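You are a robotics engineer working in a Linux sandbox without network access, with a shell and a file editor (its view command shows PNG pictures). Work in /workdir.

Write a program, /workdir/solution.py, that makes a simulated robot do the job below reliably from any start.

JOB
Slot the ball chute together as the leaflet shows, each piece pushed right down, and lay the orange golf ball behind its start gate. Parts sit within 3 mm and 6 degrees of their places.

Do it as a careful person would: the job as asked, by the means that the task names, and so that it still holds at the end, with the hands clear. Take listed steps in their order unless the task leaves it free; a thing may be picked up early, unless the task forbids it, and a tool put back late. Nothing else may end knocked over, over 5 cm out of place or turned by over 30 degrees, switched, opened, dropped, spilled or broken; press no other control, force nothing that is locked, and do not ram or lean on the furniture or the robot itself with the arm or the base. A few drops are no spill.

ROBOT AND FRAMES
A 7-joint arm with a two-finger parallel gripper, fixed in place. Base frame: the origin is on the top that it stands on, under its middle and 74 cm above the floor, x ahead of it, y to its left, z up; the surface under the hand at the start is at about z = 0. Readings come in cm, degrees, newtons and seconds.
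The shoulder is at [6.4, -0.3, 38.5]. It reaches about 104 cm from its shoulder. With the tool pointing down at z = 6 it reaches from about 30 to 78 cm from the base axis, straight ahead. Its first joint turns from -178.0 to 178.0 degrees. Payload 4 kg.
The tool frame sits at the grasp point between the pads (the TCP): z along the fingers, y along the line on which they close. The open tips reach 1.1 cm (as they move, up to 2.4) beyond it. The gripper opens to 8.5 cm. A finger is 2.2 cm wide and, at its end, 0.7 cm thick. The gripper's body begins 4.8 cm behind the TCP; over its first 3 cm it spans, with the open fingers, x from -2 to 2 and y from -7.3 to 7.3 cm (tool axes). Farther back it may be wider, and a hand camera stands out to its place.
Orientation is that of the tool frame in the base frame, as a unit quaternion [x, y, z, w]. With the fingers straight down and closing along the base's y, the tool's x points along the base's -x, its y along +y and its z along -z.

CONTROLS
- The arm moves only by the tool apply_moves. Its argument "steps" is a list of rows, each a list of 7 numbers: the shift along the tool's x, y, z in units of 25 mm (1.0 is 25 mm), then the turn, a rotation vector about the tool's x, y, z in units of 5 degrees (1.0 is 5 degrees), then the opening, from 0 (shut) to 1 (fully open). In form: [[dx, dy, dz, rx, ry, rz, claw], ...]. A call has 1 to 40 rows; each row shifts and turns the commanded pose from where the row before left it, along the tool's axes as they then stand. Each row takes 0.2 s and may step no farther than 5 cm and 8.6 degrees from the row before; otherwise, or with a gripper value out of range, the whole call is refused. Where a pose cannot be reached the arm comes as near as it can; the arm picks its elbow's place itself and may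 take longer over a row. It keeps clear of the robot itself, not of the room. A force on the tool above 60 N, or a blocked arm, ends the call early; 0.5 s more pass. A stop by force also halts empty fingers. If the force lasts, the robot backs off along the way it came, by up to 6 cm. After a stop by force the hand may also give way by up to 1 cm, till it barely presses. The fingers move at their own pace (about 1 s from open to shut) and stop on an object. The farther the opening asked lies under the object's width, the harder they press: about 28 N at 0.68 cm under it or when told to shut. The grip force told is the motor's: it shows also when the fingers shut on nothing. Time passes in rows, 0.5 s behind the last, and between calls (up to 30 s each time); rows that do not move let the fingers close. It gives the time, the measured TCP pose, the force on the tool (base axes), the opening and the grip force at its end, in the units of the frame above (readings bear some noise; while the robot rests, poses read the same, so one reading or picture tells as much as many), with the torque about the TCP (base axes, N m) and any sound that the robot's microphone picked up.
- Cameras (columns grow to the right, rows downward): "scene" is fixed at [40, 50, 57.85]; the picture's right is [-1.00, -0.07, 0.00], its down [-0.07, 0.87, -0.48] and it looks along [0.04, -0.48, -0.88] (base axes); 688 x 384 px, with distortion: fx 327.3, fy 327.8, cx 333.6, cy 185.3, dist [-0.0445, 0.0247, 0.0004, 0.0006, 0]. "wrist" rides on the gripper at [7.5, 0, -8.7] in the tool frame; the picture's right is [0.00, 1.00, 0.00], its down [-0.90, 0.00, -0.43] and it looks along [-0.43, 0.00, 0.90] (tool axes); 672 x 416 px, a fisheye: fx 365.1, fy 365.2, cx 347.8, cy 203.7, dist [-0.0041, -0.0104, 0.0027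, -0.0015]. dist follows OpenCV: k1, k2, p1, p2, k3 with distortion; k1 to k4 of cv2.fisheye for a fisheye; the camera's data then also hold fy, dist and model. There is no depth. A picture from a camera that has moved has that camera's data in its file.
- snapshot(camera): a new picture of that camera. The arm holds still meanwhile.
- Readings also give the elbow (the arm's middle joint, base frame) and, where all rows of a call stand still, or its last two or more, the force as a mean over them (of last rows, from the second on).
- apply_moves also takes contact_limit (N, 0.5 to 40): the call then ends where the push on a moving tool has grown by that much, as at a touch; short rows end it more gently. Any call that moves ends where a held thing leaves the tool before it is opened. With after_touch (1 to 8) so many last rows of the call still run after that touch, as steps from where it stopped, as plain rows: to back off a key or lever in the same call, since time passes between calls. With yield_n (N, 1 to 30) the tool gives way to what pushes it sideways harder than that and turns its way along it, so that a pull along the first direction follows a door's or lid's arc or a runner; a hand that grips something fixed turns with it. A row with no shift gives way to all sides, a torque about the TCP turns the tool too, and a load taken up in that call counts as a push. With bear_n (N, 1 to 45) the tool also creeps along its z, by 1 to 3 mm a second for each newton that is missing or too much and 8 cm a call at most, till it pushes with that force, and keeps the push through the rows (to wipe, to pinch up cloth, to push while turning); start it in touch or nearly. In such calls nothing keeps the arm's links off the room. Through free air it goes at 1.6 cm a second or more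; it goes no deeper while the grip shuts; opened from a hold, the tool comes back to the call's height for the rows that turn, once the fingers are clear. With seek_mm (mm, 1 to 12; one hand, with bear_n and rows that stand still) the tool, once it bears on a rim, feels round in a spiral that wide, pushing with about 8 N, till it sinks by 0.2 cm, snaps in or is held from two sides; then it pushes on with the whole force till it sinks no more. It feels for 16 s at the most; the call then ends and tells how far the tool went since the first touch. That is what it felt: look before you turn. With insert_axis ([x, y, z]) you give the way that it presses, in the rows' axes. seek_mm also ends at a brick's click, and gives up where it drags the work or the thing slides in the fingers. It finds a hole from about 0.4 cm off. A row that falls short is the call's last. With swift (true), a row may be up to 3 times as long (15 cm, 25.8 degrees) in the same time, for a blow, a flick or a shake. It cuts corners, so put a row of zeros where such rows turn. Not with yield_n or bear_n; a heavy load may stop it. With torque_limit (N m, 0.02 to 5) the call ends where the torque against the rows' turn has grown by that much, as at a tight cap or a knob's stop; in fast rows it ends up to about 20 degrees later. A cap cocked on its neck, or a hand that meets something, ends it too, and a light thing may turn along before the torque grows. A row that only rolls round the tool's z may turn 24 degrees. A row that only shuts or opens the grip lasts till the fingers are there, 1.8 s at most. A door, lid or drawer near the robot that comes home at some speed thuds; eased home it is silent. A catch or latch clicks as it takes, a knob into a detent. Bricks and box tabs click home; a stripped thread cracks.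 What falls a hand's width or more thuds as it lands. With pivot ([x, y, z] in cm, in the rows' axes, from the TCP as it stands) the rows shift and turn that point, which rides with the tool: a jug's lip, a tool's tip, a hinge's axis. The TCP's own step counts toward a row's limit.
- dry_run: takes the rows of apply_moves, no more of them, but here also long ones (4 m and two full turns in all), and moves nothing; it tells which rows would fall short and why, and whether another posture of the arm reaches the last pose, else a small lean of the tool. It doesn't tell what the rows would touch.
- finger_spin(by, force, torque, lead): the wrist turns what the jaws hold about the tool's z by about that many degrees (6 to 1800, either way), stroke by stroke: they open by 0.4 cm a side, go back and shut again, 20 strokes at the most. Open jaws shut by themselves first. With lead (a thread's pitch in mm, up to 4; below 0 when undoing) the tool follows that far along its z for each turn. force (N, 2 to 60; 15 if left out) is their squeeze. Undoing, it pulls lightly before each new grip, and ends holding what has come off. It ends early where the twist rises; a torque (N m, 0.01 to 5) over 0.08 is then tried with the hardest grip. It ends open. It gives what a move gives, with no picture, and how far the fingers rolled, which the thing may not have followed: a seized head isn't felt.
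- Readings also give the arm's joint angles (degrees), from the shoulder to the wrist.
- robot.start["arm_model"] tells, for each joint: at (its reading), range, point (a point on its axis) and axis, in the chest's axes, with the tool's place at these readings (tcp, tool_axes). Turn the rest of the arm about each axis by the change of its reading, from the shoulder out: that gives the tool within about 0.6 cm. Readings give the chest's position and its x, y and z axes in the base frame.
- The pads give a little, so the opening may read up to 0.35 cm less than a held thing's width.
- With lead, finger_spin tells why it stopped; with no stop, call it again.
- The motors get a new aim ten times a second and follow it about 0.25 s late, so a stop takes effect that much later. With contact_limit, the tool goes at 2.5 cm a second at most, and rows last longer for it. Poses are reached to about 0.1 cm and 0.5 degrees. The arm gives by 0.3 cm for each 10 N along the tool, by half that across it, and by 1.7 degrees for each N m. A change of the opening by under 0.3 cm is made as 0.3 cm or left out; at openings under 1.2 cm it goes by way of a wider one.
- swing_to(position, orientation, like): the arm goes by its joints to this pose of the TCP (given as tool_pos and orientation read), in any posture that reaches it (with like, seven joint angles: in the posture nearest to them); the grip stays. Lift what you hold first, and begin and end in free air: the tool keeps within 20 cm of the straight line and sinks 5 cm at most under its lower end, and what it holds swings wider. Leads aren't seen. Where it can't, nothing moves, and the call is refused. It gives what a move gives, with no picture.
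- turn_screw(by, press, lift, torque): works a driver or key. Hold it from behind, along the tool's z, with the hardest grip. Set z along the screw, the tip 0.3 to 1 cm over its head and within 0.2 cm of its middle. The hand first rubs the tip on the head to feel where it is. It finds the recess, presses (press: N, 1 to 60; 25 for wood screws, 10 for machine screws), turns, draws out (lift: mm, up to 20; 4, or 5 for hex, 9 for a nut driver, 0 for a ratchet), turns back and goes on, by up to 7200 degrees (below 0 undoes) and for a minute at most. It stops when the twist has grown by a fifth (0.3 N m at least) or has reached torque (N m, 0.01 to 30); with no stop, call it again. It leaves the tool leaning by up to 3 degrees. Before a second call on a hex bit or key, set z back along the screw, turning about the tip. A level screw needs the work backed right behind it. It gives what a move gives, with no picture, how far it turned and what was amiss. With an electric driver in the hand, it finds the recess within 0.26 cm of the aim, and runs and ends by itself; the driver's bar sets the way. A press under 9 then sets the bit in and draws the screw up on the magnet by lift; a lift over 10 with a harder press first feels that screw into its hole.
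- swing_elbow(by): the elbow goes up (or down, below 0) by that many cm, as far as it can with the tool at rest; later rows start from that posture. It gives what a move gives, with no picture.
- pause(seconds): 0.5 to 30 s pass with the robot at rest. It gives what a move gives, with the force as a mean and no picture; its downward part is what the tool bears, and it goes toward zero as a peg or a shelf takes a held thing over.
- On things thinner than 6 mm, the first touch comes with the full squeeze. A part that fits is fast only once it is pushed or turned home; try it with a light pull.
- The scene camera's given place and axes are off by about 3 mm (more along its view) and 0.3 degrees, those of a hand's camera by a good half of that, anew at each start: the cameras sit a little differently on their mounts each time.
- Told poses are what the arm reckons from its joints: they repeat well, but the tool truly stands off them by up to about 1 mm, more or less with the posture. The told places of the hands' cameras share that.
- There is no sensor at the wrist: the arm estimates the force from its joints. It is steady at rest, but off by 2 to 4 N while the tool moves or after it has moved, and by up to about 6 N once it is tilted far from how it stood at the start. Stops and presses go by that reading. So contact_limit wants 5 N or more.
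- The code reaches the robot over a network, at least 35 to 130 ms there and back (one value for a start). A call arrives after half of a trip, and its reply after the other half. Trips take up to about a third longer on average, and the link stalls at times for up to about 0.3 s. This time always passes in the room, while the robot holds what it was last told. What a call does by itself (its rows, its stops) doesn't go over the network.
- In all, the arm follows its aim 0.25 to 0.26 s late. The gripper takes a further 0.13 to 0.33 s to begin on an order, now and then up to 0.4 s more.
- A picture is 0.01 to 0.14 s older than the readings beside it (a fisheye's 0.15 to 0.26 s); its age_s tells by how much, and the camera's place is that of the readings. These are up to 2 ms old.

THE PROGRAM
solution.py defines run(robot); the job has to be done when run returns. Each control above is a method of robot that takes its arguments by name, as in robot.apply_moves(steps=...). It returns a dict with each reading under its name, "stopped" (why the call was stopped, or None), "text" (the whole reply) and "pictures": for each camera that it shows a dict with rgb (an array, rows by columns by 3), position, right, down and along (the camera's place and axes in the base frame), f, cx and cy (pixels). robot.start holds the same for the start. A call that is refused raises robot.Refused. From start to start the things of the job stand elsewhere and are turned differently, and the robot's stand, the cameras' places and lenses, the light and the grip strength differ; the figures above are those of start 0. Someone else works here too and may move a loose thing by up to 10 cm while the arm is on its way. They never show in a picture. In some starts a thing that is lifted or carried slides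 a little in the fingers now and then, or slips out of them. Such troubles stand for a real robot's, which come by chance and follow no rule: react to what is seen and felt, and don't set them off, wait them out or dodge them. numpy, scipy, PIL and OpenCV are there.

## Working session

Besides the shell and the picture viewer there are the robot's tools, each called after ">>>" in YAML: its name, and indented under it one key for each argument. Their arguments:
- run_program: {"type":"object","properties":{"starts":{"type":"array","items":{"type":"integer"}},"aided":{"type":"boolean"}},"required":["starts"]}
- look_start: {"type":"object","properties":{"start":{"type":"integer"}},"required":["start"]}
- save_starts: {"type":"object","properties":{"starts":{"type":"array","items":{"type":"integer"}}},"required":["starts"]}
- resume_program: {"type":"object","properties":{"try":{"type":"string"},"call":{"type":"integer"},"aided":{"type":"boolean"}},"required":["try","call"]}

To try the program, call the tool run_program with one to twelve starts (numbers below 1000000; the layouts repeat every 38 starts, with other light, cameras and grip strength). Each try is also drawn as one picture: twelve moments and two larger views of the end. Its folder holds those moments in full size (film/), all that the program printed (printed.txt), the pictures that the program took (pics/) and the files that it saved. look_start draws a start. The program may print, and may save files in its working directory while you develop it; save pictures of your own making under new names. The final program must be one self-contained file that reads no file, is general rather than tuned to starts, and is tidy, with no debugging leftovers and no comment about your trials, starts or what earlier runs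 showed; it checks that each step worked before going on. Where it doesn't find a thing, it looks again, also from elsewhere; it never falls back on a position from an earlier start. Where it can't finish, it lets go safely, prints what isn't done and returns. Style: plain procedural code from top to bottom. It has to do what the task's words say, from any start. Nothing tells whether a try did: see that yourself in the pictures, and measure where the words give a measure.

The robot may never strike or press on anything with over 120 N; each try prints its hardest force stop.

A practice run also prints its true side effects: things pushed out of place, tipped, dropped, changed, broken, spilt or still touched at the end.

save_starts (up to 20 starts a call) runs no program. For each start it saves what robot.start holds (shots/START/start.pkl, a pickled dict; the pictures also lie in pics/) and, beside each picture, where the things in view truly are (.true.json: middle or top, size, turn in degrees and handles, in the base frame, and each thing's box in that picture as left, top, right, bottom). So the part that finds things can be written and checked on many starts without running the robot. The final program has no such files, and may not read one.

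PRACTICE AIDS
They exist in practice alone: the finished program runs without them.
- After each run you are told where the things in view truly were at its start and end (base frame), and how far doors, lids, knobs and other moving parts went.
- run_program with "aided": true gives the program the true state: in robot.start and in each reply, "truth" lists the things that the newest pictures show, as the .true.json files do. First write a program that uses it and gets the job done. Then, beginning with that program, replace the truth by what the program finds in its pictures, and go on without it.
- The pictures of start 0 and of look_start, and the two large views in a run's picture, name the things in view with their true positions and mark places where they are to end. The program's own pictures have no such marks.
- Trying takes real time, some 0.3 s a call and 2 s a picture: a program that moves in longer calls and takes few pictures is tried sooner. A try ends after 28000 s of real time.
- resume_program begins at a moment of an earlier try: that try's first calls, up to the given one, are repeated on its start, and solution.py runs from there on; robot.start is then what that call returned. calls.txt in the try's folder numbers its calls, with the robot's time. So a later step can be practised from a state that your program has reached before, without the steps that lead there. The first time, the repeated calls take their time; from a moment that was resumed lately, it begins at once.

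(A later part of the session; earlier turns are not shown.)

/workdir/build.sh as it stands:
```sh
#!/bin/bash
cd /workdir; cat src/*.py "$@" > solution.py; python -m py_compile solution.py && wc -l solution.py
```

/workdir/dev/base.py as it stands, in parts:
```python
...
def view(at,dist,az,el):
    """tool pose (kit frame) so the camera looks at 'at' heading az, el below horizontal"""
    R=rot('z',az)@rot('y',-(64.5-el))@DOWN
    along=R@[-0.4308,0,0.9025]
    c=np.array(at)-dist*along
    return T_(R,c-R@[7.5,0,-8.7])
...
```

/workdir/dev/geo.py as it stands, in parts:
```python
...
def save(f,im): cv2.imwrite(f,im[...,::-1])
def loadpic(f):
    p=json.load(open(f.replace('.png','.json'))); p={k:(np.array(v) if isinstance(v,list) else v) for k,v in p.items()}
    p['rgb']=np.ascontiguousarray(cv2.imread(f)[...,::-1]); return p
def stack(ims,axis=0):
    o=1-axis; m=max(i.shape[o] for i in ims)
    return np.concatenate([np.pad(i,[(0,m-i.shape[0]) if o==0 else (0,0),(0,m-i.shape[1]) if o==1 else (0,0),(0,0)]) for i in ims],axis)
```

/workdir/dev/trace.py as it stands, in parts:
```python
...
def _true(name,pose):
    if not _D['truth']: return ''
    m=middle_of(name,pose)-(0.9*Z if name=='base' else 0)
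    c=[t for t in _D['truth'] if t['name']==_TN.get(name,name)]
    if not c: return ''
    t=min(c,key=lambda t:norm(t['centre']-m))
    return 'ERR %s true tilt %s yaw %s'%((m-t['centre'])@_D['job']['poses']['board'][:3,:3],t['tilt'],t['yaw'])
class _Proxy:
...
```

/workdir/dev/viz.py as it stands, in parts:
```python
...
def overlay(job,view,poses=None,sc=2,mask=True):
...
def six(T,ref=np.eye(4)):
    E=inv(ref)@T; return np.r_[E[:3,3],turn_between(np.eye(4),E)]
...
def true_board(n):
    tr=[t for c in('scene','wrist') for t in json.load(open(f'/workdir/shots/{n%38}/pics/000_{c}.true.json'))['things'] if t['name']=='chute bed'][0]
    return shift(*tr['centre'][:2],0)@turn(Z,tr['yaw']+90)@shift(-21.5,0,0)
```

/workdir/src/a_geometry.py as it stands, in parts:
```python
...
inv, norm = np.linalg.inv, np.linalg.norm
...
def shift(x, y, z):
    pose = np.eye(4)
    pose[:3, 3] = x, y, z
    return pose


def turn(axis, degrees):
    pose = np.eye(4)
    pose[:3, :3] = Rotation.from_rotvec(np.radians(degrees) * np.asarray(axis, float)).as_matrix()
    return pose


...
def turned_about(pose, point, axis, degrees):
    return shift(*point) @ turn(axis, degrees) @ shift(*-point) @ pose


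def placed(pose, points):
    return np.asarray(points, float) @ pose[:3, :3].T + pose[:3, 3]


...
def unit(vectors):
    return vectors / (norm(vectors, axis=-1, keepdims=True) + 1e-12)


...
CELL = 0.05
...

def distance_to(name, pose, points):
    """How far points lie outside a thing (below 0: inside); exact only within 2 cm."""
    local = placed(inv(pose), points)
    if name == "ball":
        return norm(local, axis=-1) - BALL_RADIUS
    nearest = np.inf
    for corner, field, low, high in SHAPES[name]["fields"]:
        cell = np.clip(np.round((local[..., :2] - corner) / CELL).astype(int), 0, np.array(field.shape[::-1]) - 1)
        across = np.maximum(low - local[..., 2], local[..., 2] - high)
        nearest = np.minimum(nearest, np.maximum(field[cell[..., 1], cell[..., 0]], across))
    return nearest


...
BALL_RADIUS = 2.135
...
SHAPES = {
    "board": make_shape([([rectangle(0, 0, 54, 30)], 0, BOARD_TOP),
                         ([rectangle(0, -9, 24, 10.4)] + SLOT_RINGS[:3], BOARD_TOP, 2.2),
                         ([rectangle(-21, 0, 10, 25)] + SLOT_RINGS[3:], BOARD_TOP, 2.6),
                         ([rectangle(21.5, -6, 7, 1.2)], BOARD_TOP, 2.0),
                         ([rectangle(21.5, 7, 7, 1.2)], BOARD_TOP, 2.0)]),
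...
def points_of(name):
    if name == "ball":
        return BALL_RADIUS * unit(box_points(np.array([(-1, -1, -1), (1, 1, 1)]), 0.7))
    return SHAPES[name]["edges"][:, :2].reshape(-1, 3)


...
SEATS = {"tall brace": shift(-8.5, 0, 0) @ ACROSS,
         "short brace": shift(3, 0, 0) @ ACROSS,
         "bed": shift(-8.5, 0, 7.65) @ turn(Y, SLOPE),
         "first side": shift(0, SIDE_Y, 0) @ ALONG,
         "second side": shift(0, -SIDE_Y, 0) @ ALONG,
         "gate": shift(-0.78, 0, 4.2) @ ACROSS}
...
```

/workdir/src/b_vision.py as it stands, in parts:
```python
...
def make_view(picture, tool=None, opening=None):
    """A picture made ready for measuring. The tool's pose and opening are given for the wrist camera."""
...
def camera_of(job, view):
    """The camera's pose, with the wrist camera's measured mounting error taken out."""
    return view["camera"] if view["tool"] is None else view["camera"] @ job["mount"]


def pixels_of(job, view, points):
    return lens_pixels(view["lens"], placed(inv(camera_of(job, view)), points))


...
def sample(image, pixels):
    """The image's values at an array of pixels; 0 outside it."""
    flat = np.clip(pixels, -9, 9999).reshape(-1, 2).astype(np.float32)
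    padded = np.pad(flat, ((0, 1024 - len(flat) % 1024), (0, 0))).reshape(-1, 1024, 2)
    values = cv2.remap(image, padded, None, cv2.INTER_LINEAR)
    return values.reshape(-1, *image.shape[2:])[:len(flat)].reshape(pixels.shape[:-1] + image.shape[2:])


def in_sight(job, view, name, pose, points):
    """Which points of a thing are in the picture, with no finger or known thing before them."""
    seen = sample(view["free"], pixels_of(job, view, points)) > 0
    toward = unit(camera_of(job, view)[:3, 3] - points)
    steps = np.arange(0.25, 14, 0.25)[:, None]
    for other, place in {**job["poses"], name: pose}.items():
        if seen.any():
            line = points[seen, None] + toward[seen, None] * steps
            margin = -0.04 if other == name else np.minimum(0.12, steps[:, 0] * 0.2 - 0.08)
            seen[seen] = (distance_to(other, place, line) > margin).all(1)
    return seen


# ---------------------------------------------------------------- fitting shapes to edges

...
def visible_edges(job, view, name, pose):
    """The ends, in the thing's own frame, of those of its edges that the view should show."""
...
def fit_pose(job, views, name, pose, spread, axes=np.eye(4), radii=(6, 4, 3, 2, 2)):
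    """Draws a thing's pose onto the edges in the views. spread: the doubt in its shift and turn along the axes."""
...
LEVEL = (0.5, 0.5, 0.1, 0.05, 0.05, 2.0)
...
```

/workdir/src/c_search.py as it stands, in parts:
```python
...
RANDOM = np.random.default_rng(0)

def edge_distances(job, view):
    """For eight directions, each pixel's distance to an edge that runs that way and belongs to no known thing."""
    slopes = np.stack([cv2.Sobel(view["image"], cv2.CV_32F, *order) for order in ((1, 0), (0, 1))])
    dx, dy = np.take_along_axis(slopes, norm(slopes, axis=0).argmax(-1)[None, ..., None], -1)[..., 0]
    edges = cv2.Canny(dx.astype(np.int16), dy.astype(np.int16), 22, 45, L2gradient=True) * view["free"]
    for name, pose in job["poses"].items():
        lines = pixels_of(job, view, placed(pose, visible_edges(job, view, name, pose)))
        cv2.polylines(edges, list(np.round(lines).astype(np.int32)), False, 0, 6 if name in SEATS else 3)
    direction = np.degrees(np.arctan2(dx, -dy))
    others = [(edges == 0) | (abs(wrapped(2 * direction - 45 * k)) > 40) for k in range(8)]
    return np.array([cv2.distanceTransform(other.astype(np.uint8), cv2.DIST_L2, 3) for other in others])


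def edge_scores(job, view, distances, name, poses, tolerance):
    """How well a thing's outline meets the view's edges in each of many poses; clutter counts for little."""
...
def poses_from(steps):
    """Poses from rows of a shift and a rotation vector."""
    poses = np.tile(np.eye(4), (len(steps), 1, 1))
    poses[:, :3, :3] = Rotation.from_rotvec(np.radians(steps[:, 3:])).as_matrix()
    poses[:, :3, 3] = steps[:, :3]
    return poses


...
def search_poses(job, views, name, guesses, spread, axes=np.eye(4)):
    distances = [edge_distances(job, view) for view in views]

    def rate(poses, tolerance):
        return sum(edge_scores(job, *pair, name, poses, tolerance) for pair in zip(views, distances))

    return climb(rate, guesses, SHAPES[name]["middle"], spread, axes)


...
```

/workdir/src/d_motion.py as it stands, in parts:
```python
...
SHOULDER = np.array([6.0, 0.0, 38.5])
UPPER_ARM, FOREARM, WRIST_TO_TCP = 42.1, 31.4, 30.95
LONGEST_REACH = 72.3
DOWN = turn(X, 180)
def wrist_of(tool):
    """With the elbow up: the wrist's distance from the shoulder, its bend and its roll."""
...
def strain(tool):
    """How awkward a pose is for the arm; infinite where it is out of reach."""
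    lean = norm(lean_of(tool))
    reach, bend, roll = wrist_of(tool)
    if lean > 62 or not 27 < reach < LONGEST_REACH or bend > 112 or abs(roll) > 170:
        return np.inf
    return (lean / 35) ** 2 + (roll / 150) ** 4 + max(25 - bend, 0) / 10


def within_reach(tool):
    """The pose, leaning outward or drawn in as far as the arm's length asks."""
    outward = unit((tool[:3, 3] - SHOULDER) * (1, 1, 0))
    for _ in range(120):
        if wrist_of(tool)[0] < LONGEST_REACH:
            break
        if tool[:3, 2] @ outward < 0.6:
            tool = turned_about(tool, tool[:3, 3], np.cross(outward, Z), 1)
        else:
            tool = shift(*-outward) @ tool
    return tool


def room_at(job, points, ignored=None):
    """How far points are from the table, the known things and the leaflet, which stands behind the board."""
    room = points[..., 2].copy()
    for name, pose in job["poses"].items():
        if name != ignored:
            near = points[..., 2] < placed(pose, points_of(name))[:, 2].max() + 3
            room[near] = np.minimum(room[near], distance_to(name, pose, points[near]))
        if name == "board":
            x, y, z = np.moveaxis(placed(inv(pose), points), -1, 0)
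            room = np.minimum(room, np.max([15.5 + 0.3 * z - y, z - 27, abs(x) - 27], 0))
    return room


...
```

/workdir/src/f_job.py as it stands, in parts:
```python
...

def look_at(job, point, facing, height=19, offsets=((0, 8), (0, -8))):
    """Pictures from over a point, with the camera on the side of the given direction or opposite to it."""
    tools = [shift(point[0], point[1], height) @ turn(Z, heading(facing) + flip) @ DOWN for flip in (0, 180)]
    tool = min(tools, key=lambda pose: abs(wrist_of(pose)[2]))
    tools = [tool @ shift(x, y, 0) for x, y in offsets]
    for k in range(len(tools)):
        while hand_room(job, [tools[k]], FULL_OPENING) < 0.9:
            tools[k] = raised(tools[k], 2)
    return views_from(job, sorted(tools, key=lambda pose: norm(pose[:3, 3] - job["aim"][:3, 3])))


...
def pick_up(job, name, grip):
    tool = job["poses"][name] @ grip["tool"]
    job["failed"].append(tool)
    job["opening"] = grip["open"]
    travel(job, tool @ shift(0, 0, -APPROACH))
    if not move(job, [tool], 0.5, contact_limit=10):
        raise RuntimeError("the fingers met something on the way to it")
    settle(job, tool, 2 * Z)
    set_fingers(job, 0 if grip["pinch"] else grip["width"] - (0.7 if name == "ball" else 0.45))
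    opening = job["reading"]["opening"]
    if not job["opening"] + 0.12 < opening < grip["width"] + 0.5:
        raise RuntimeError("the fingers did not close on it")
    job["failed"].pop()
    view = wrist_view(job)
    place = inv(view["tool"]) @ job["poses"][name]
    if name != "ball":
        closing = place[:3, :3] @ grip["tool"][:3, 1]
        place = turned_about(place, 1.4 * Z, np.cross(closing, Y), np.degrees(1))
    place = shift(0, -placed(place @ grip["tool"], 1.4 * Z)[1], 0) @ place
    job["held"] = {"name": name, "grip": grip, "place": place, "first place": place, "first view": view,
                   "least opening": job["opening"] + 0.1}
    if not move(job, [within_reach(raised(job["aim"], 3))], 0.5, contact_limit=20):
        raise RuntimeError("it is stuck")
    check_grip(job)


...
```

View /tmp/a.png

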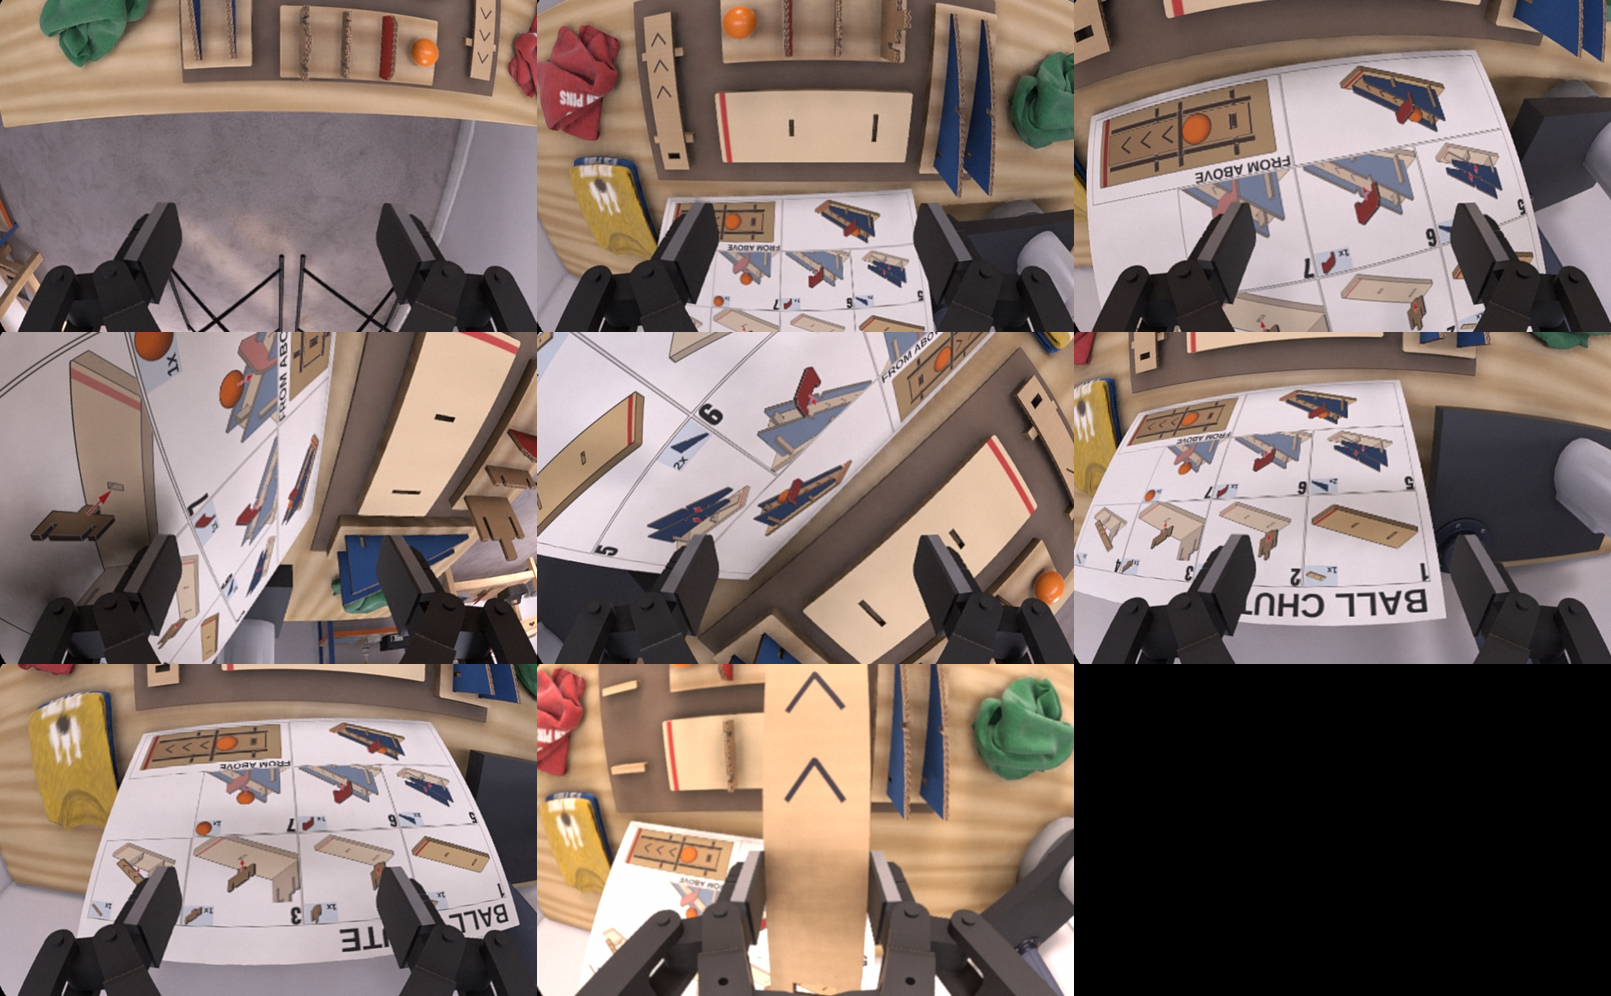

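```bash
cd /workdir && python - <<'EOF'
s=open('src/b_vision.py').read()
i=s.index("def in_sight"); j=s.index("# ---------------------------------------------------------------- fitting")
s=s[:i]+'''def hidden_by(name, pose, points, eye, margin):
    """Which points a thing, grown by the margin, hides from the eye."""
    points, eye = placed(inv(pose), points), placed(inv(pose), eye)
    toward, far = unit(eye - points), norm(eye - points, axis=1)
    if name == "ball":
        nearest = np.maximum(-(points * toward).sum(1), 0)
        return norm(points + toward * nearest[:, None], axis=1) < BALL_RADIUS + margin
    hidden = np.zeros(len(points), bool)
    for corner, field, low, high in SHAPES[name]["fields"]:
        ends = [np.clip((z - points[:, 2]) / (toward[:, 2] + 1e-9), 0.25, far) for z in (low - margin / 2, high + margin / 2)]
        line = points + toward * np.linspace(*ends, 16)[..., None]
        hidden |= (ends[0] != ends[1]) & (field_at(corner, field, line) < margin).any(0)
    return hidden


def in_sight(job, view, name, pose, points):
    """Which points of a thing are in the picture, with no finger or known thing before them."""
    seen = sample(view["free"], pixels_of(job, view, points)) > 0
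    eye = camera_of(job, view)[:3, 3]
    for other, place in {**job["poses"], name: pose}.items():
        seen[seen] = ~hidden_by(other, place, points[seen], eye, -0.05 if other == name else 0.12)
    return seen


'''+s[j:]
open('src/b_vision.py','w').write(s)
s=open('src/a_geometry.py').read()
s=s.replace('''def distance_to(''','''def field_at(corner, field, points):
    cell = np.clip(np.round((points[..., :2] - corner) / CELL).astype(int), 0, np.array(field.shape[::-1]) - 1)
    return field[cell[..., 1], cell[..., 0]]


def distance_to(''').replace('''        cell = np.clip(np.round((local[..., :2] - corner) / CELL).astype(int), 0, np.array(field.shape[::-1]) - 1)
''','').replace("np.maximum(field[cell[..., 1], cell[..., 0]], across)","np.maximum(field_at(corner, field, local), across)")
open('src/a_geometry.py','w').write(s)
EOF
cat >> dev/viz.py <<'EOF'
def recs(run,kind=None,name=None):
    return [r for r in pickle.load(open(f'/workdir/runs/{run}/rec.pkl','rb')) if (kind is None or r[0]==kind) and (name is None or r[2]==name)]
def crop(job,view,name,pose,size=600,draw=True):
    px=pixels_of(job,view,placed(pose,points_of(name))); lo=np.maximum(px.min(0)-12,0).astype(int); hi=np.minimum(px.max(0)+12,view['free'].shape[::-1]).astype(int)
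    sc=size/max(hi-lo)
    im=overlay(job,view,{name:pose} if draw else {'none':0},sc,False)
    return im[int(lo[1]*sc):int(hi[1]*sc),int(lo[0]*sc):int(hi[0]*sc)]
EOF
python - <<'EOF'
from dev.viz import *
R=recs('013_start25','inspect')
rows=[]
for r in (R[1],R[2],R[3],R[4]):
    job=r[3]; views=[make_view(*v) for v in r[4]]
    rows.append(stack([crop(job,v,r[2],r[6],450 if r[2]!='bed' else 800,d) for v in views for d in (0,1)],1 if r[2]!='bed' else 0))
save('/tmp/a.png',stack([rows[0],stack(rows[1:3],1),rows[3]]))
p=geo.loadpic('runs/013_start16/pics/005_wrist.png'); B=true_board(16)
v=make_view(p,B@shift(0,0,32)@turn(Z,-90)@DOWN,8.5); job={'mount':np.eye(4),'poses':{'board':B}}
d=edge_distances(job,v)
g=poses_from(RANDOM.uniform(-1,1,(35000,6))*(25,25,0,0,0,180)+(*placed(B,[0,0,2.4]),0,0,0))
g[0]=fit_pose(job,[v],'base',B@shift(0,5.5,2.4),LEVEL)
for tol in (1.5,.9,.5,.2):
    s=edge_scores(job,v,d,'base',g,tol); print(s[0],np.sort(s)[::-1][[0,1,10,100,1000]])
for P in search_poses(job,[v],'base',g[1:],(.7,.7,0,0,0,2.5)): print(six(P,B))
EOF
```

```text
0.7635554 [0.76 0.66 0.36 0.28 0.20]
0.8047102 [0.80 0.64 0.30 0.22 0.15]
0.79247797 [0.79 0.53 0.23 0.16 0.10]
0.764198 [0.76 0.27 0.15 0.10 0.06]
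[ 0.12  5.13  2.40  0.00  0.00 -0.11]
[ 0.14  5.12  2.40  0.00  0.00 -0.13]
[ 0.14  5.12  2.40  0.00  0.00 -0.04]
[0.12 5.14 2.40 0.00 0.00 0.01]
[ 0.10  5.11  2.40  0.00  0.00 -0.05]
[0.12 5.12 2.40 0.00 0.00 0.06]
[  0.13   5.13   2.40   0.00   0.00 179.83]
[ -0.55   5.13   2.40   0.00   0.00 179.99]
[   2.90   22.09    2.40   -0.00   -0.00 -176.51]
[   2.86   22.10    2.40   -0.00   -0.00 -176.23]
[   2.85   22.08    2.40   -0.00   -0.00 -176.36]
[   2.93   22.11    2.40   -0.00   -0.00 -176.63]
```

View /tmp/a.png

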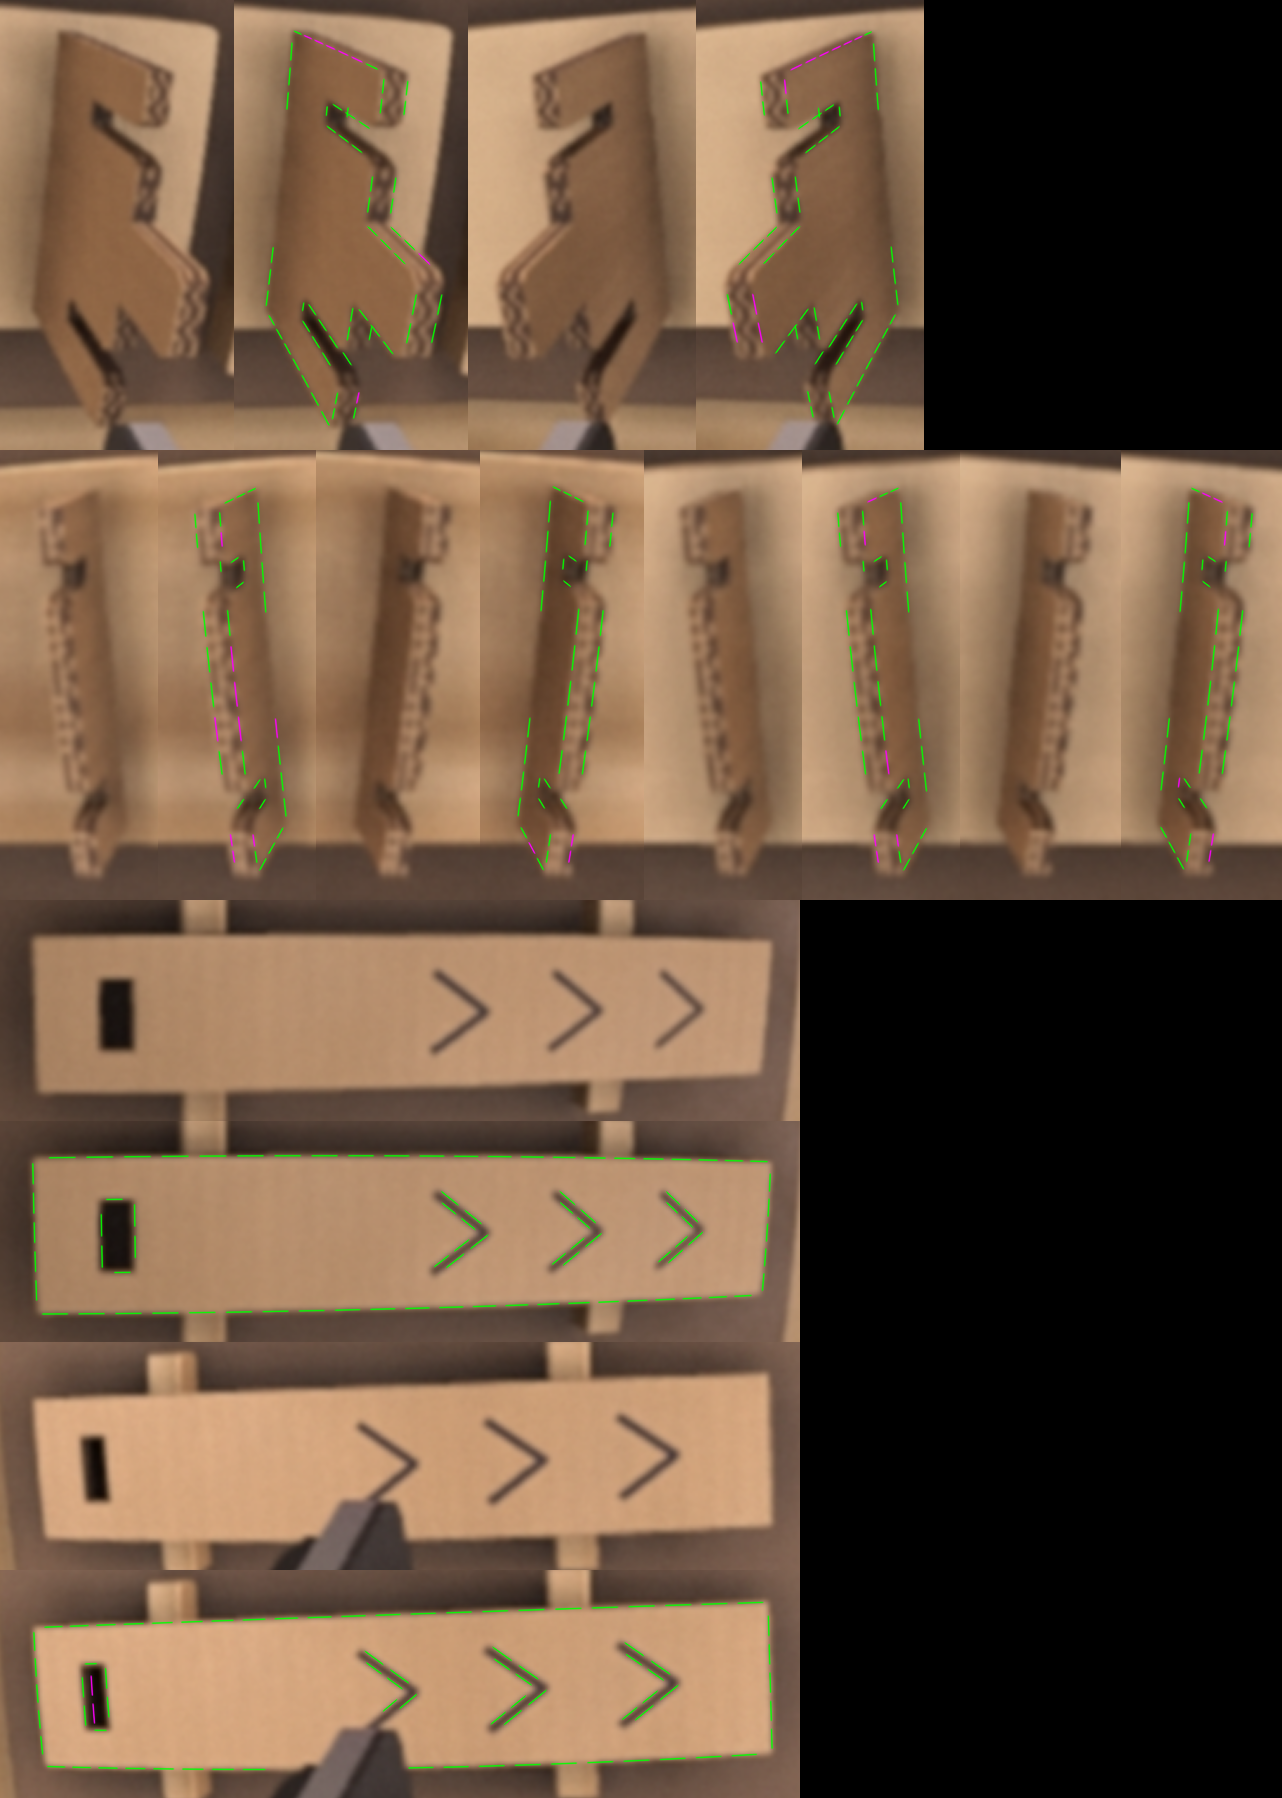

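```bash
cd /workdir && python - <<'EOF'
s=open('src/c_search.py').read()
s=s.replace('''def edge_distances(job, view):
    """For eight directions, each pixel's distance to an edge that runs that way and belongs to no known thing."""''','''def edge_distances(job, view, sought):
    """For eight directions, each pixel's distance to an edge that runs that way and belongs to no other known thing."""''')
s=s.replace('''        lines = pixels_of(job, view, placed(pose, visible_edges(job, view, name, pose)))
        cv2.polylines(edges, list(np.round(lines).astype(np.int32)), False, 0, 6 if name in SEATS else 3)
''','''        if name != sought:
            lines = pixels_of(job, view, placed(pose, visible_edges(job, view, name, pose)))
            cv2.polylines(edges, list(np.round(lines).astype(np.int32)), False, 0, 6 if name in SEATS else 3)
''').replace("edge_distances(job, view) for","edge_distances(job, view, name) for")
open('src/c_search.py','w').write(s)
s=open('src/f_job.py').read()
s=s.replace("height=19, offsets=((0, 8), (0, -8))","height=16, offsets=((-1, 12), (-1, -12))").replace("else 0.45))","else 0.4))")
open('src/f_job.py','w').write(s)
s=open('src/d_motion.py').read()
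s=s.replace("LONGEST_REACH = 72.3","SHORTEST_REACH, LONGEST_REACH = 28.0, 72.3").replace("not 27 < reach","not SHORTEST_REACH < reach")
i=s.index("def within_reach"); j=s.index("def room_at")
s=s[:i]+'''def within_reach(tool):
    """The pose, leaning and if need be shifted as far as the arm's length asks."""
    outward = unit((tool[:3, 3] - SHOULDER) * (1, 1, 0)) * (1 if wrist_of(tool)[0] > SHORTEST_REACH else -1)
    for _ in range(120):
        if SHORTEST_REACH < wrist_of(tool)[0] < LONGEST_REACH:
            break
        if tool[:3, 2] @ outward < 0.6:
            tool = turned_about(tool, tool[:3, 3], np.cross(outward, Z), 1)
        else:
            tool = shift(*-outward) @ tool
    return tool


'''+s[j:]
open('src/d_motion.py','w').write(s)
EOF
./build.sh dev/trace.py
```

```text
1254 solution.py
```

>>> run_program:
  starts: [16,25]
  aided: true

```text
start 16: the program ran to its end; ended at 745 s after 602 calls; force stops 0; side effects: none; picture: runs/014_start16/film.png
truly, at the start (base frame, cm): tall brace middle [40.0, 32.0, 6.8], turned -180.0 degrees; short brace middle [40.0, 38.0, 3.2], turned -180.0 degrees; chute bed middle [31.0, 62.5, 2.3], turned 0.0 degrees; chute side middle [31.0, 17.5, 6.3], turned 0.0 degrees; chute side middle [31.0, 22.5, 6.3], turned 0.0 degrees; start gate middle [40.0, 44.0, 3.9], turned -180.0 degrees; orange golf ball middle [40.0, 50.0, 4.0], turned 90.0 degrees; chute work board middle [31.0, 41.0, 1.3], turned 90.0 degrees; chute base middle [25.5, 41.0, 1.5], turned 90.0 degrees
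truly, at the end (base frame, cm): tall brace middle [25.5, 32.6, 7.0], turned -180.0 degrees; short brace middle [25.5, 44.1, 3.3], turned -180.0 degrees; chute bed middle [25.5, 41.6, 6.8], turned 90.0 degrees; chute side middle [28.4, 41.3, 7.7], turned 90.0 degrees; chute side middle [22.7, 41.3, 7.7], turned 90.0 degrees; start gate middle [25.5, 40.4, 9.5], turned -180.0 degrees; orange golf ball middle [25.7, 38.0, 10.6], turned 144.0 degrees; chute work board middle [31.0, 41.0, 1.3], turned 90.0 degrees; chute base middle [25.5, 41.0, 1.5], turned 90.0 degrees; ball chute leaflet middle [3.9, 45.5, 13.3], turned 93.0 degrees; green long-sleeved shirt middle [31.9, -0.1, 2.6], its own corners (two of the hem, then the upper outer ends) [[36.5, 0.5, 0.3], [37.0, -3.9, 0.1], [29.4, -6.2, 1.6], [24.0, 3.5, 0.4]], the middle of its top edge [28.6, -9.9, 0.2], 17% lying open
second side: it would not go down into its place
second side: it would not go down into its place
The chute is slotted together and the ball lies behind its gate.

start 25: the program ran to its end; ended at 1387 s after 1122 calls; force stops 0; side effects: none; picture: runs/014_start25/film.png
truly, at the start (base frame, cm): tall brace middle [61.5, 12.0, 6.8], turned 135.0 degrees; short brace middle [65.8, 16.3, 3.2], turned 135.0 degrees; chute bed middle [76.7, 40.0, 2.3], turned -45.0 degrees; chute side middle [44.9, 8.1, 6.3], turned -45.0 degrees; chute side middle [48.4, 11.7, 6.3], turned -45.0 degrees; start gate middle [70.0, 20.5, 3.9], turned 135.0 degrees; orange golf ball middle [74.2, 24.7, 4.0], turned 45.0 degrees; green long-sleeved shirt middle [33.1, -5.0, 2.6], its own corners (two of the hem, then the upper outer ends) [[36.8, -7.8, 0.3], [34.0, -11.2, 0.1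], [27.0, -7.5, 1.6], [30.1, 3.2, 0.4]], the middle of its top edge [23.8, -9.5, 0.2], 17% lying open
truly, at the end (base frame, cm): tall brace middle [50.2, 24.1, 7.1], turned 130.0 degrees; short brace middle [59.0, 31.5, 3.4], turned 130.0 degrees; chute bed middle [57.2, 29.8, 6.8], turned 40.0 degrees; chute side middle [58.8, 27.6, 7.7], turned 40.0 degrees; chute side middle [55.1, 31.9, 7.7], turned 40.0 degrees; start gate middle [56.2, 29.0, 9.5], turned 130.0 degrees; orange golf ball middle [74.2, 24.7, 4.0], turned 45.0 degrees; chute work board middle [61.5, 24.8, 1.3], turned 45.0 degrees; chute base middle [56.8, 29.5, 1.5], turned 40.0 degrees; ball chute leaflet middle [44.2, 48.4, 13.3], turned 37.0 degrees; green long-sleeved shirt middle [33.1, -5.0, 2.6], its own corners (two of the hem, then the upper outer ends) [[36.8, -7.8, 0.3], [34.0, -11.2, 0.1], [27.0, -7.5, 1.6], [30.1, 3.2, 0.4]], the middle of its top edge [23.8, -9.5, 0.2], 17% lying open
first side: it would not go down into its place
second side: it would not go down into its place
ball: the hand can't get hold of it where it lies
ball: the hand can't get hold of it where it lies
ball: the hand can't get hold of it where it lies
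ball: the hand can't get hold of it where it lies
ball: the hand can't get hold of it where it lies
ball: the hand can't get hold of it where it lies
ball: the hand can't get hold of it where it lies
ball: the hand can't get hold of it where it lies
ball: the hand can't get hold of it where it lies
ball: the hand can't get hold of it where it lies
ball: the hand can't get hold of it where it lies
ball: the hand can't get hold of it where it lies
Stopped: no way was found to seat the ball. Not in place: ball.
```

```bash
cd /workdir && cut -c1-190 runs/014_start16/trace.txt | sed 's/true tilt/t/; s/  */ /g' | head -80
```

```text
 20 28 survey mount [ 0.02 0.09 0.33 -0.07 -0.04 -0.10] base [ 0.02 5.48 2.47 0.13 -0.10 -0.02] 2.31 ERR [ 0.09 -0.11 -0.09] t 0 yaw 90.0
 28 39 inspect tall brace True 0.83 moved [-0.30 -0.17 -0.07 0.16 0.13 0.08] ERR [ 0.08 -0.06 -0.04] t 0 yaw -180.0
 28 39 PLAN tall brace pinch [ 0.24 7.78 -0.00 89.75 -7.85 -7.85] seat [ -8.50 0.00 0.00 69.28 -69.28 -69.28] wrist [ 50.97 44.60 -32.05] [ 41.25 30.66 -38.26] 0s
 38 51 fingers 0 0.65 24.4 [1.1, 1.0, -0.5] [51.1, 51.1, 20.3, 93.9, -29.3, 49.2, -15.3]
 43 55 grip tall brace 0.96 [0.01 0.01 0.01 0.00 0.09 0.00] 0.65 ERR [-0.03 -0.12 -0.06] t 0 yaw 180.0
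 47 58 grip tall brace 0.96 [-0.01 0.00 0.00 0.00 -0.11 0.00] 0.65 ERR [-0.01 -0.11 -0.12] t 0 yaw 180.0
 47 58 carrier base True 1.0 [-0.04 0.00 -0.03 -0.01 -0.00 0.06] ERR [ 0.05 -0.10 -0.12] t 0 yaw 90.0
 57 69 grip tall brace 0.96 [-0.01 -0.01 -0.01 -0.00 -0.02 -0.00] 0.65 ERR [-0.03 -0.06 -0.06] t 0 yaw 180.0
 57 69 lower tall brace [-0.00 -0.00 -0.00] miss [0.02 0.04 0.02] [-1.1, -0.4, 11.6]
 69 82 inspect tall brace True 0.81 moved [ 0.06 0.01 -0.03 0.19 -0.15 0.18] SEAT [ 0.01 0.00 -0.02] [-0.15 -0.24 -0.47] ERR [ 0.08 -0.10 -0.04] t 0 yaw 180.0
 77 90 inspect short brace True 0.86 moved [-0.28 -0.21 -0.03 -0.26 -0.13 -0.10] ERR [ 0.05 -0.09 -0.18] t 0 yaw -180.0
 77 90 PLAN short brace pinch [ 0.00 3.10 -0.00 90.00 0.00 0.00] seat [ 3.00 0.00 0.00 69.28 -69.28 -69.28] wrist [ 51.31 32.56 -48.66] [ 48.28 28.07 -65.92] 0s
 82 98 fingers 0 0.65 24.0 [-0.4, 3.7, 0.9] [60.3, 56.1, 20.1, 93.3, -28.5, 36.2, -25.1]
 87 102 grip short brace 0.98 [ 0.01 -0.02 0.00 -0.00 0.12 0.00] 0.65 ERR [-0.02 -0.09 -0.12] t 0 yaw 180.0
 91 106 grip short brace 0.94 [ 0.02 0.01 -0.01 -0.00 -0.11 -0.00] 0.65 ERR [ 0.04 -0.09 -0.16] t 0 yaw 180.0
 91 106 carrier base True 1.0 [ 0.01 0.05 0.00 -0.00 0.01 0.00] ERR [ 0.09 -0.06 -0.09] t 0 yaw 90.0
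 96 113 grip short brace 0.94 [-0.03 -0.00 0.05 -0.00 -0.06 -0.00] 0.65 ERR [-0.02 -0.14 -0.22] t 0 yaw 180.0
 96 113 lower short brace [-0.00 -0.00 -0.00] miss [-0.00 0.03 -0.09] [1.2, 0.9, 7.7]
108 126 inspect short brace True 0.9 moved [-0.01 0.05 -0.03 -0.32 -0.25 0.26] SEAT [ 0.02 0.06 -0.05] [-0.17 0.22 -0.28] ERR [ 0.01 -0.13 -0.17] t 0 yaw 180.0
116 134 inspect bed True 0.98 moved [-0.31 0.09 -0.13 -0.56 -0.36 0.10] ERR [ 0.14 -0.09 -0.02] t 0 yaw 0.0
116 134 PLAN bed span [ 6.00 0.00 1.28 180.00 0.00 0.00] seat [-8.50 0.00 7.65 0.00 20.00 0.00] wrist [ 66.65 57.85 -71.54] [53.10 56.24 15.58] 2s
122 147 fingers 4.1 4.48 9.5 [0.3, 1.3, -1.0] [77.4, 72.6, 17.1, 50.8, -18.4, 59.4, -62.4]
127 151 grip bed 0.93 [-0.03 -0.04 -0.03 1.87 -0.30 0.43] 4.48 ERR [ 0.09 -0.01 -0.01] t 0 yaw 0.0
131 156 grip bed 1.0 [ 0.07 0.08 -0.03 0.62 0.23 -0.10] 4.48 ERR [ 0.13 -0.08 0.04] t 1 yaw 90.0
131 156 carrier base False 0.0 [ 0.00 0.00 0.00 -0.00 -0.00 -0.00] ERR [ 0.19 -0.08 -0.10] t 0 yaw 90.0
143 172 grip bed 0.98 [-0.03 0.01 0.00 -0.78 -0.40 -0.01] 4.48 ERR [ 0.07 -0.13 -0.04] t 2 yaw 90.0
143 172 carrier base True 1.0 [ 0.00 0.07 0.00 0.00 0.00 -0.06] ERR [ 0.10 -0.09 -0.07] t 0 yaw 90.0
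155 182 grip bed 0.97 [ 0.03 0.01 0.01 0.17 -0.07 0.13] 4.48 ERR [ 0.15 -0.11 -0.02] t 1 yaw 90.0
158 188 grip bed 0.97 [ 0.02 -0.01 -0.06 0.19 0.04 -0.11] 4.48 ERR [ 0.11 -0.13 -0.05] t 20 yaw 90.0
158 188 lower bed [-0.00 0.00 0.00] miss [0.03 0.06 0.10] [0.9, 1.8, 0.6]
170 202 inspect bed True 0.87 moved [ 0.18 0.02 -0.11 0.02 -0.44 -0.09] SEAT [0.17 0.08 0.00] [ 0.23 -0.25 -0.24] ERR [ 0.06 -0.12 -0.05] t 20 yaw 90.0
178 211 inspect first side True 0.87 moved [-0.22 -0.27 -0.08 0.01 0.22 0.41] ERR [ 0.11 -0.08 -0.19] t 0 yaw 0.0
178 211 PLAN first side pinch [ -3.12 8.90 -0.00 89.00 -15.69 -15.69] seat [ 0.00 2.85 0.00 90.00 0.00 0.00] wrist [ 39.25 36.07 -17.92] [51.46 56.35 13.60] 0s
183 221 fingers 0 0.65 24.2 [-0.3, 4.4, -1.0] [37.5, 43.8, 3.1, 117.7, -21.9, 36.7, -15.1]
188 225 grip first side 0.99 [-0.01 0.03 0.01 -0.00 -0.13 -0.00] 0.65 ERR [ 0.01 -0.11 -0.19] t 1 yaw 0.0
192 231 grip first side 0.97 [ 0.06 0.07 -0.04 0.00 0.03 -0.00] 0.65 ERR [ 0.15 -0.15 -0.20] t 0 yaw 90.0
192 231 carrier base True 1.0 [ 0.04 0.05 0.07 -0.00 0.00 0.08] ERR [ 0.15 -0.11 -0.07] t 0 yaw 90.0
209 251 grip first side 0.95 [-0.06 -0.01 -0.01 0.00 0.07 0.00] 0.65 ERR [ 0.13 -0.15 -0.17] t 0 yaw 90.0
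209 251 lower first side [ 0.00 -0.00 -0.00] miss [-0.08 0.01 -0.09] [2.0, 1.0, 5.4]
221 266 inspect first side True 0.86 moved [-0.09 0.06 -0.07 0.09 0.05 -0.39] SEAT [-0.09 0.02 -0.04] [-0.06 0.09 -0.27] ERR [ 0.08 -0.09 -0.11] t 0 yaw 90.0
229 275 inspect second side True 0.93 moved [-0.22 -0.15 -0.08 -0.34 0.27 0.07] ERR [ 0.15 -0.11 -0.07] t 0 yaw 0.0
229 275 PLAN second side pinch [ -3.12 8.90 -0.00 89.00 -15.69 -15.69] seat [ 0.00 -2.85 0.00 90.00 0.00 0.00] wrist [ 36.90 33.92 -13.62] [53.57 58.85 18.54] 0s
239 290 fingers 0 0.65 24.5 [0.2, 3.4, -0.6] [28.7, 42.6, 0.0, 122.0, -16.3, 34.3, -13.5]
244 293 grip second side 0.99 [ 0.00 0.02 0.02 -0.00 -0.07 0.00] 0.65 ERR [ 0.01 -0.14 -0.13] t 1 yaw 0.0
248 299 grip second side 0.94 [ 0.04 0.08 -0.01 0.00 -0.20 -0.00] 0.65 ERR [ 0.15 -0.16 -0.07] t 0 yaw 90.0
248 299 carrier base False 0.0 [ 0.00 -0.00 0.00 -0.00 0.00 0.00] ERR [ 0.06 -0.26 -0.07] t 0 yaw 90.0
260 315 grip second side 0.96 [ 0.02 0.02 -0.04 0.00 0.14 -0.00] 0.65 ERR [ 0.12 -0.10 -0.11] t 0 yaw 90.0
260 315 carrier base False 0.08 [ 0.00 0.00 0.00 0.00 -0.00 0.00] ERR [ 0.10 -0.14 -0.05] t 0 yaw 90.0
272 331 grip second side 0.97 [-0.01 -0.03 -0.04 0.00 0.02 -0.00] 0.65 ERR [ 0.17 -0.13 -0.08] t 0 yaw 90.0
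272 331 carrier base False 0.08 [-0.00 0.00 0.00 -0.00 0.00 0.00] ERR [ 0.12 -0.17 -0.04] t 0 yaw 90.0
284 347 grip second side 0.96 [-0.00 0.01 0.04 0.00 -0.13 -0.00] 0.65 ERR [ 0.14 -0.09 -0.03] t 0 yaw 90.0
284 347 carrier base False 0.08 [ 0.00 0.00 0.00 -0.00 0.00 0.00] ERR [ 0.11 -0.14 -0.07] t 0 yaw 90.0
296 364 grip second side 0.96 [0.01 0.01 0.02 0.00 0.10 0.00] 0.65 ERR [ 0.14 -0.17 -0.08] t 0 yaw 90.0
296 364 carrier base False 0.08 [-0.00 0.00 0.00 -0.00 -0.00 0.00] ERR [ 0.15 -0.15 -0.06] t 0 yaw 90.0
308 380 grip second side 0.97 [ 0.03 -0.00 -0.03 0.00 -0.10 0.00] 0.65 ERR [ 0.17 -0.16 -0.04] t 0 yaw 90.0
308 380 carrier base False 0.08 [ 0.00 0.00 0.00 0.00 0.00 -0.00] ERR [ 0.10 -0.14 -0.04] t 0 yaw 90.0
316 390 LETGO RuntimeError: it would not go down into its place
320 396 grip second side 0.97 [-0.08 -0.06 0.02 -0.00 0.14 0.00] 0.65 ERR [-0.06 -0.09 -0.04] t 0 yaw 0.0
320 396 carrier board True 1.0 [-0.03 0.02 -0.03 -0.01 -0.01 -0.06] ERR [ 0.05 -0.07 -1.48] t 0 yaw 90.0
328 404 STOP stopped in row 10: the force on the tool changed by as much as was asked; the commanded pose now lies on the row's line, as far along as the tool got [-0.5, 0.3, 1.1] [19.2
330 407 SLID second side 0.94 [ 0.05 -0.02 -0.04 -0.00 -4.17 -0.00] 0.65 ERR [ 0.03 -0.10 -0.11] t 4 yaw 0.0
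330 407 BLOCKED second side [ 0.00 -0.00 0.00] miss [ 0.07 -0.26 0.84] [-0.4, 0.2, 0.2]
334 410 grip second side 0.94 [-0.01 -0.03 -0.01 -0.00 0.09 0.00] 0.65 ERR [ 0.01 -0.09 -0.03] t 0 yaw 0.0
334 410 carrier board True 1.0 [ 0.05 -0.01 0.01 -0.01 -0.00 0.04] ERR [ 0.09 -0.08 -1.47] t 0 yaw 90.0
342 418 STOP stopped in row 12: the force on the tool changed by as much as was asked; the commanded pose now lies on the row's line, as far along as the tool got [1.9, 3.2, 2.5] [21.5,
344 422 grip second side 0.94 [ 0.02 0.04 0.06 -0.00 -0.07 0.00] 0.65 ERR [-0.07 -0.15 -0.10] t 0 yaw 0.0
344 422 lower second side [-0.00 -0.00 0.00] miss [-0.07 0.01 0.04] [2.1, 3.0, 2.2]
358 439 inspect second side True 0.95 moved [-0.00 0.05 -0.08 -0.64 0.24 0.12] ERR [ 0.17 -0.14 -0.05] t 0 yaw 0.0
358 439 PLAN second side pinch [ -3.12 8.90 -0.00 89.00 -15.69 -15.69] seat [ 0.00 -2.85 0.00 90.00 0.00 0.00] wrist [ 36.84 33.84 -13.72] [53.60 58.95 18.69] 0s
362 449 fingers 0 0.65 24.6 [0.1, 2.8, 0.5] [20.8, 43.9, -11.5, 121.7, -2.4, 32.6, -28.2]
367 453 grip second side 0.99 [-0.01 -0.01 -0.01 -0.00 0.00 -0.00] 0.65 ERR [-0.02 -0.15 -0.00] t 1 yaw 0.0
371 459 grip second side 0.87 [ 0.02 0.07 0.06 0.00 -0.27 0.00] 0.65 ERR [ 0.08 -0.12 -0.08] t 1 yaw 90.0
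371 459 carrier base False 0.08 [ 0.00 0.00 0.00 -0.00 -0.00 0.00] ERR [ 0.05 -0.35 0.03] t 0 yaw 90.0
383 474 grip second side 0.94 [ 0.03 0.03 -0.08 0.00 0.34 -0.00] 0.65 ERR [ 0.10 -0.08 -0.06] t 0 yaw 90.0
383 474 carrier base False 0.08 [ 0.00 0.00 0.00 0.00 0.00 -0.00] ERR [ 0.10 -0.15 -0.01] t 0 yaw 90.0
395 490 grip second side 0.96 [ 0.01 -0.01 0.01 -0.00 -0.08 0.00] 0.65 ERR [ 0.17 -0.12 -0.07] t 1 yaw 90.0
395 490 carrier base False 0.0 [ 0.00 0.00 0.00 -0.00 -0.00 0.00] ERR [ 0.10 -0.13 -0.03] t 0 yaw 90.0
407 506 grip second side 0.96 [-0.05 0.04 0.00 -0.00 -0.17 0.00] 0.65 ERR [ 0.06 -0.16 0.00] t 1 yaw 90.0
407 506 carrier base False 0.0 [ 0.00 0.00 0.00 -0.00 0.00 -0.00] ERR [ 0.10 -0.14 -0.04] t 0 yaw 90.0
419 522 grip second side 0.95 [ 0.03 -0.01 -0.02 0.00 0.16 -0.00] 0.65 ERR [ 0.11 -0.13 -0.03] t 0 yaw 90.0
```

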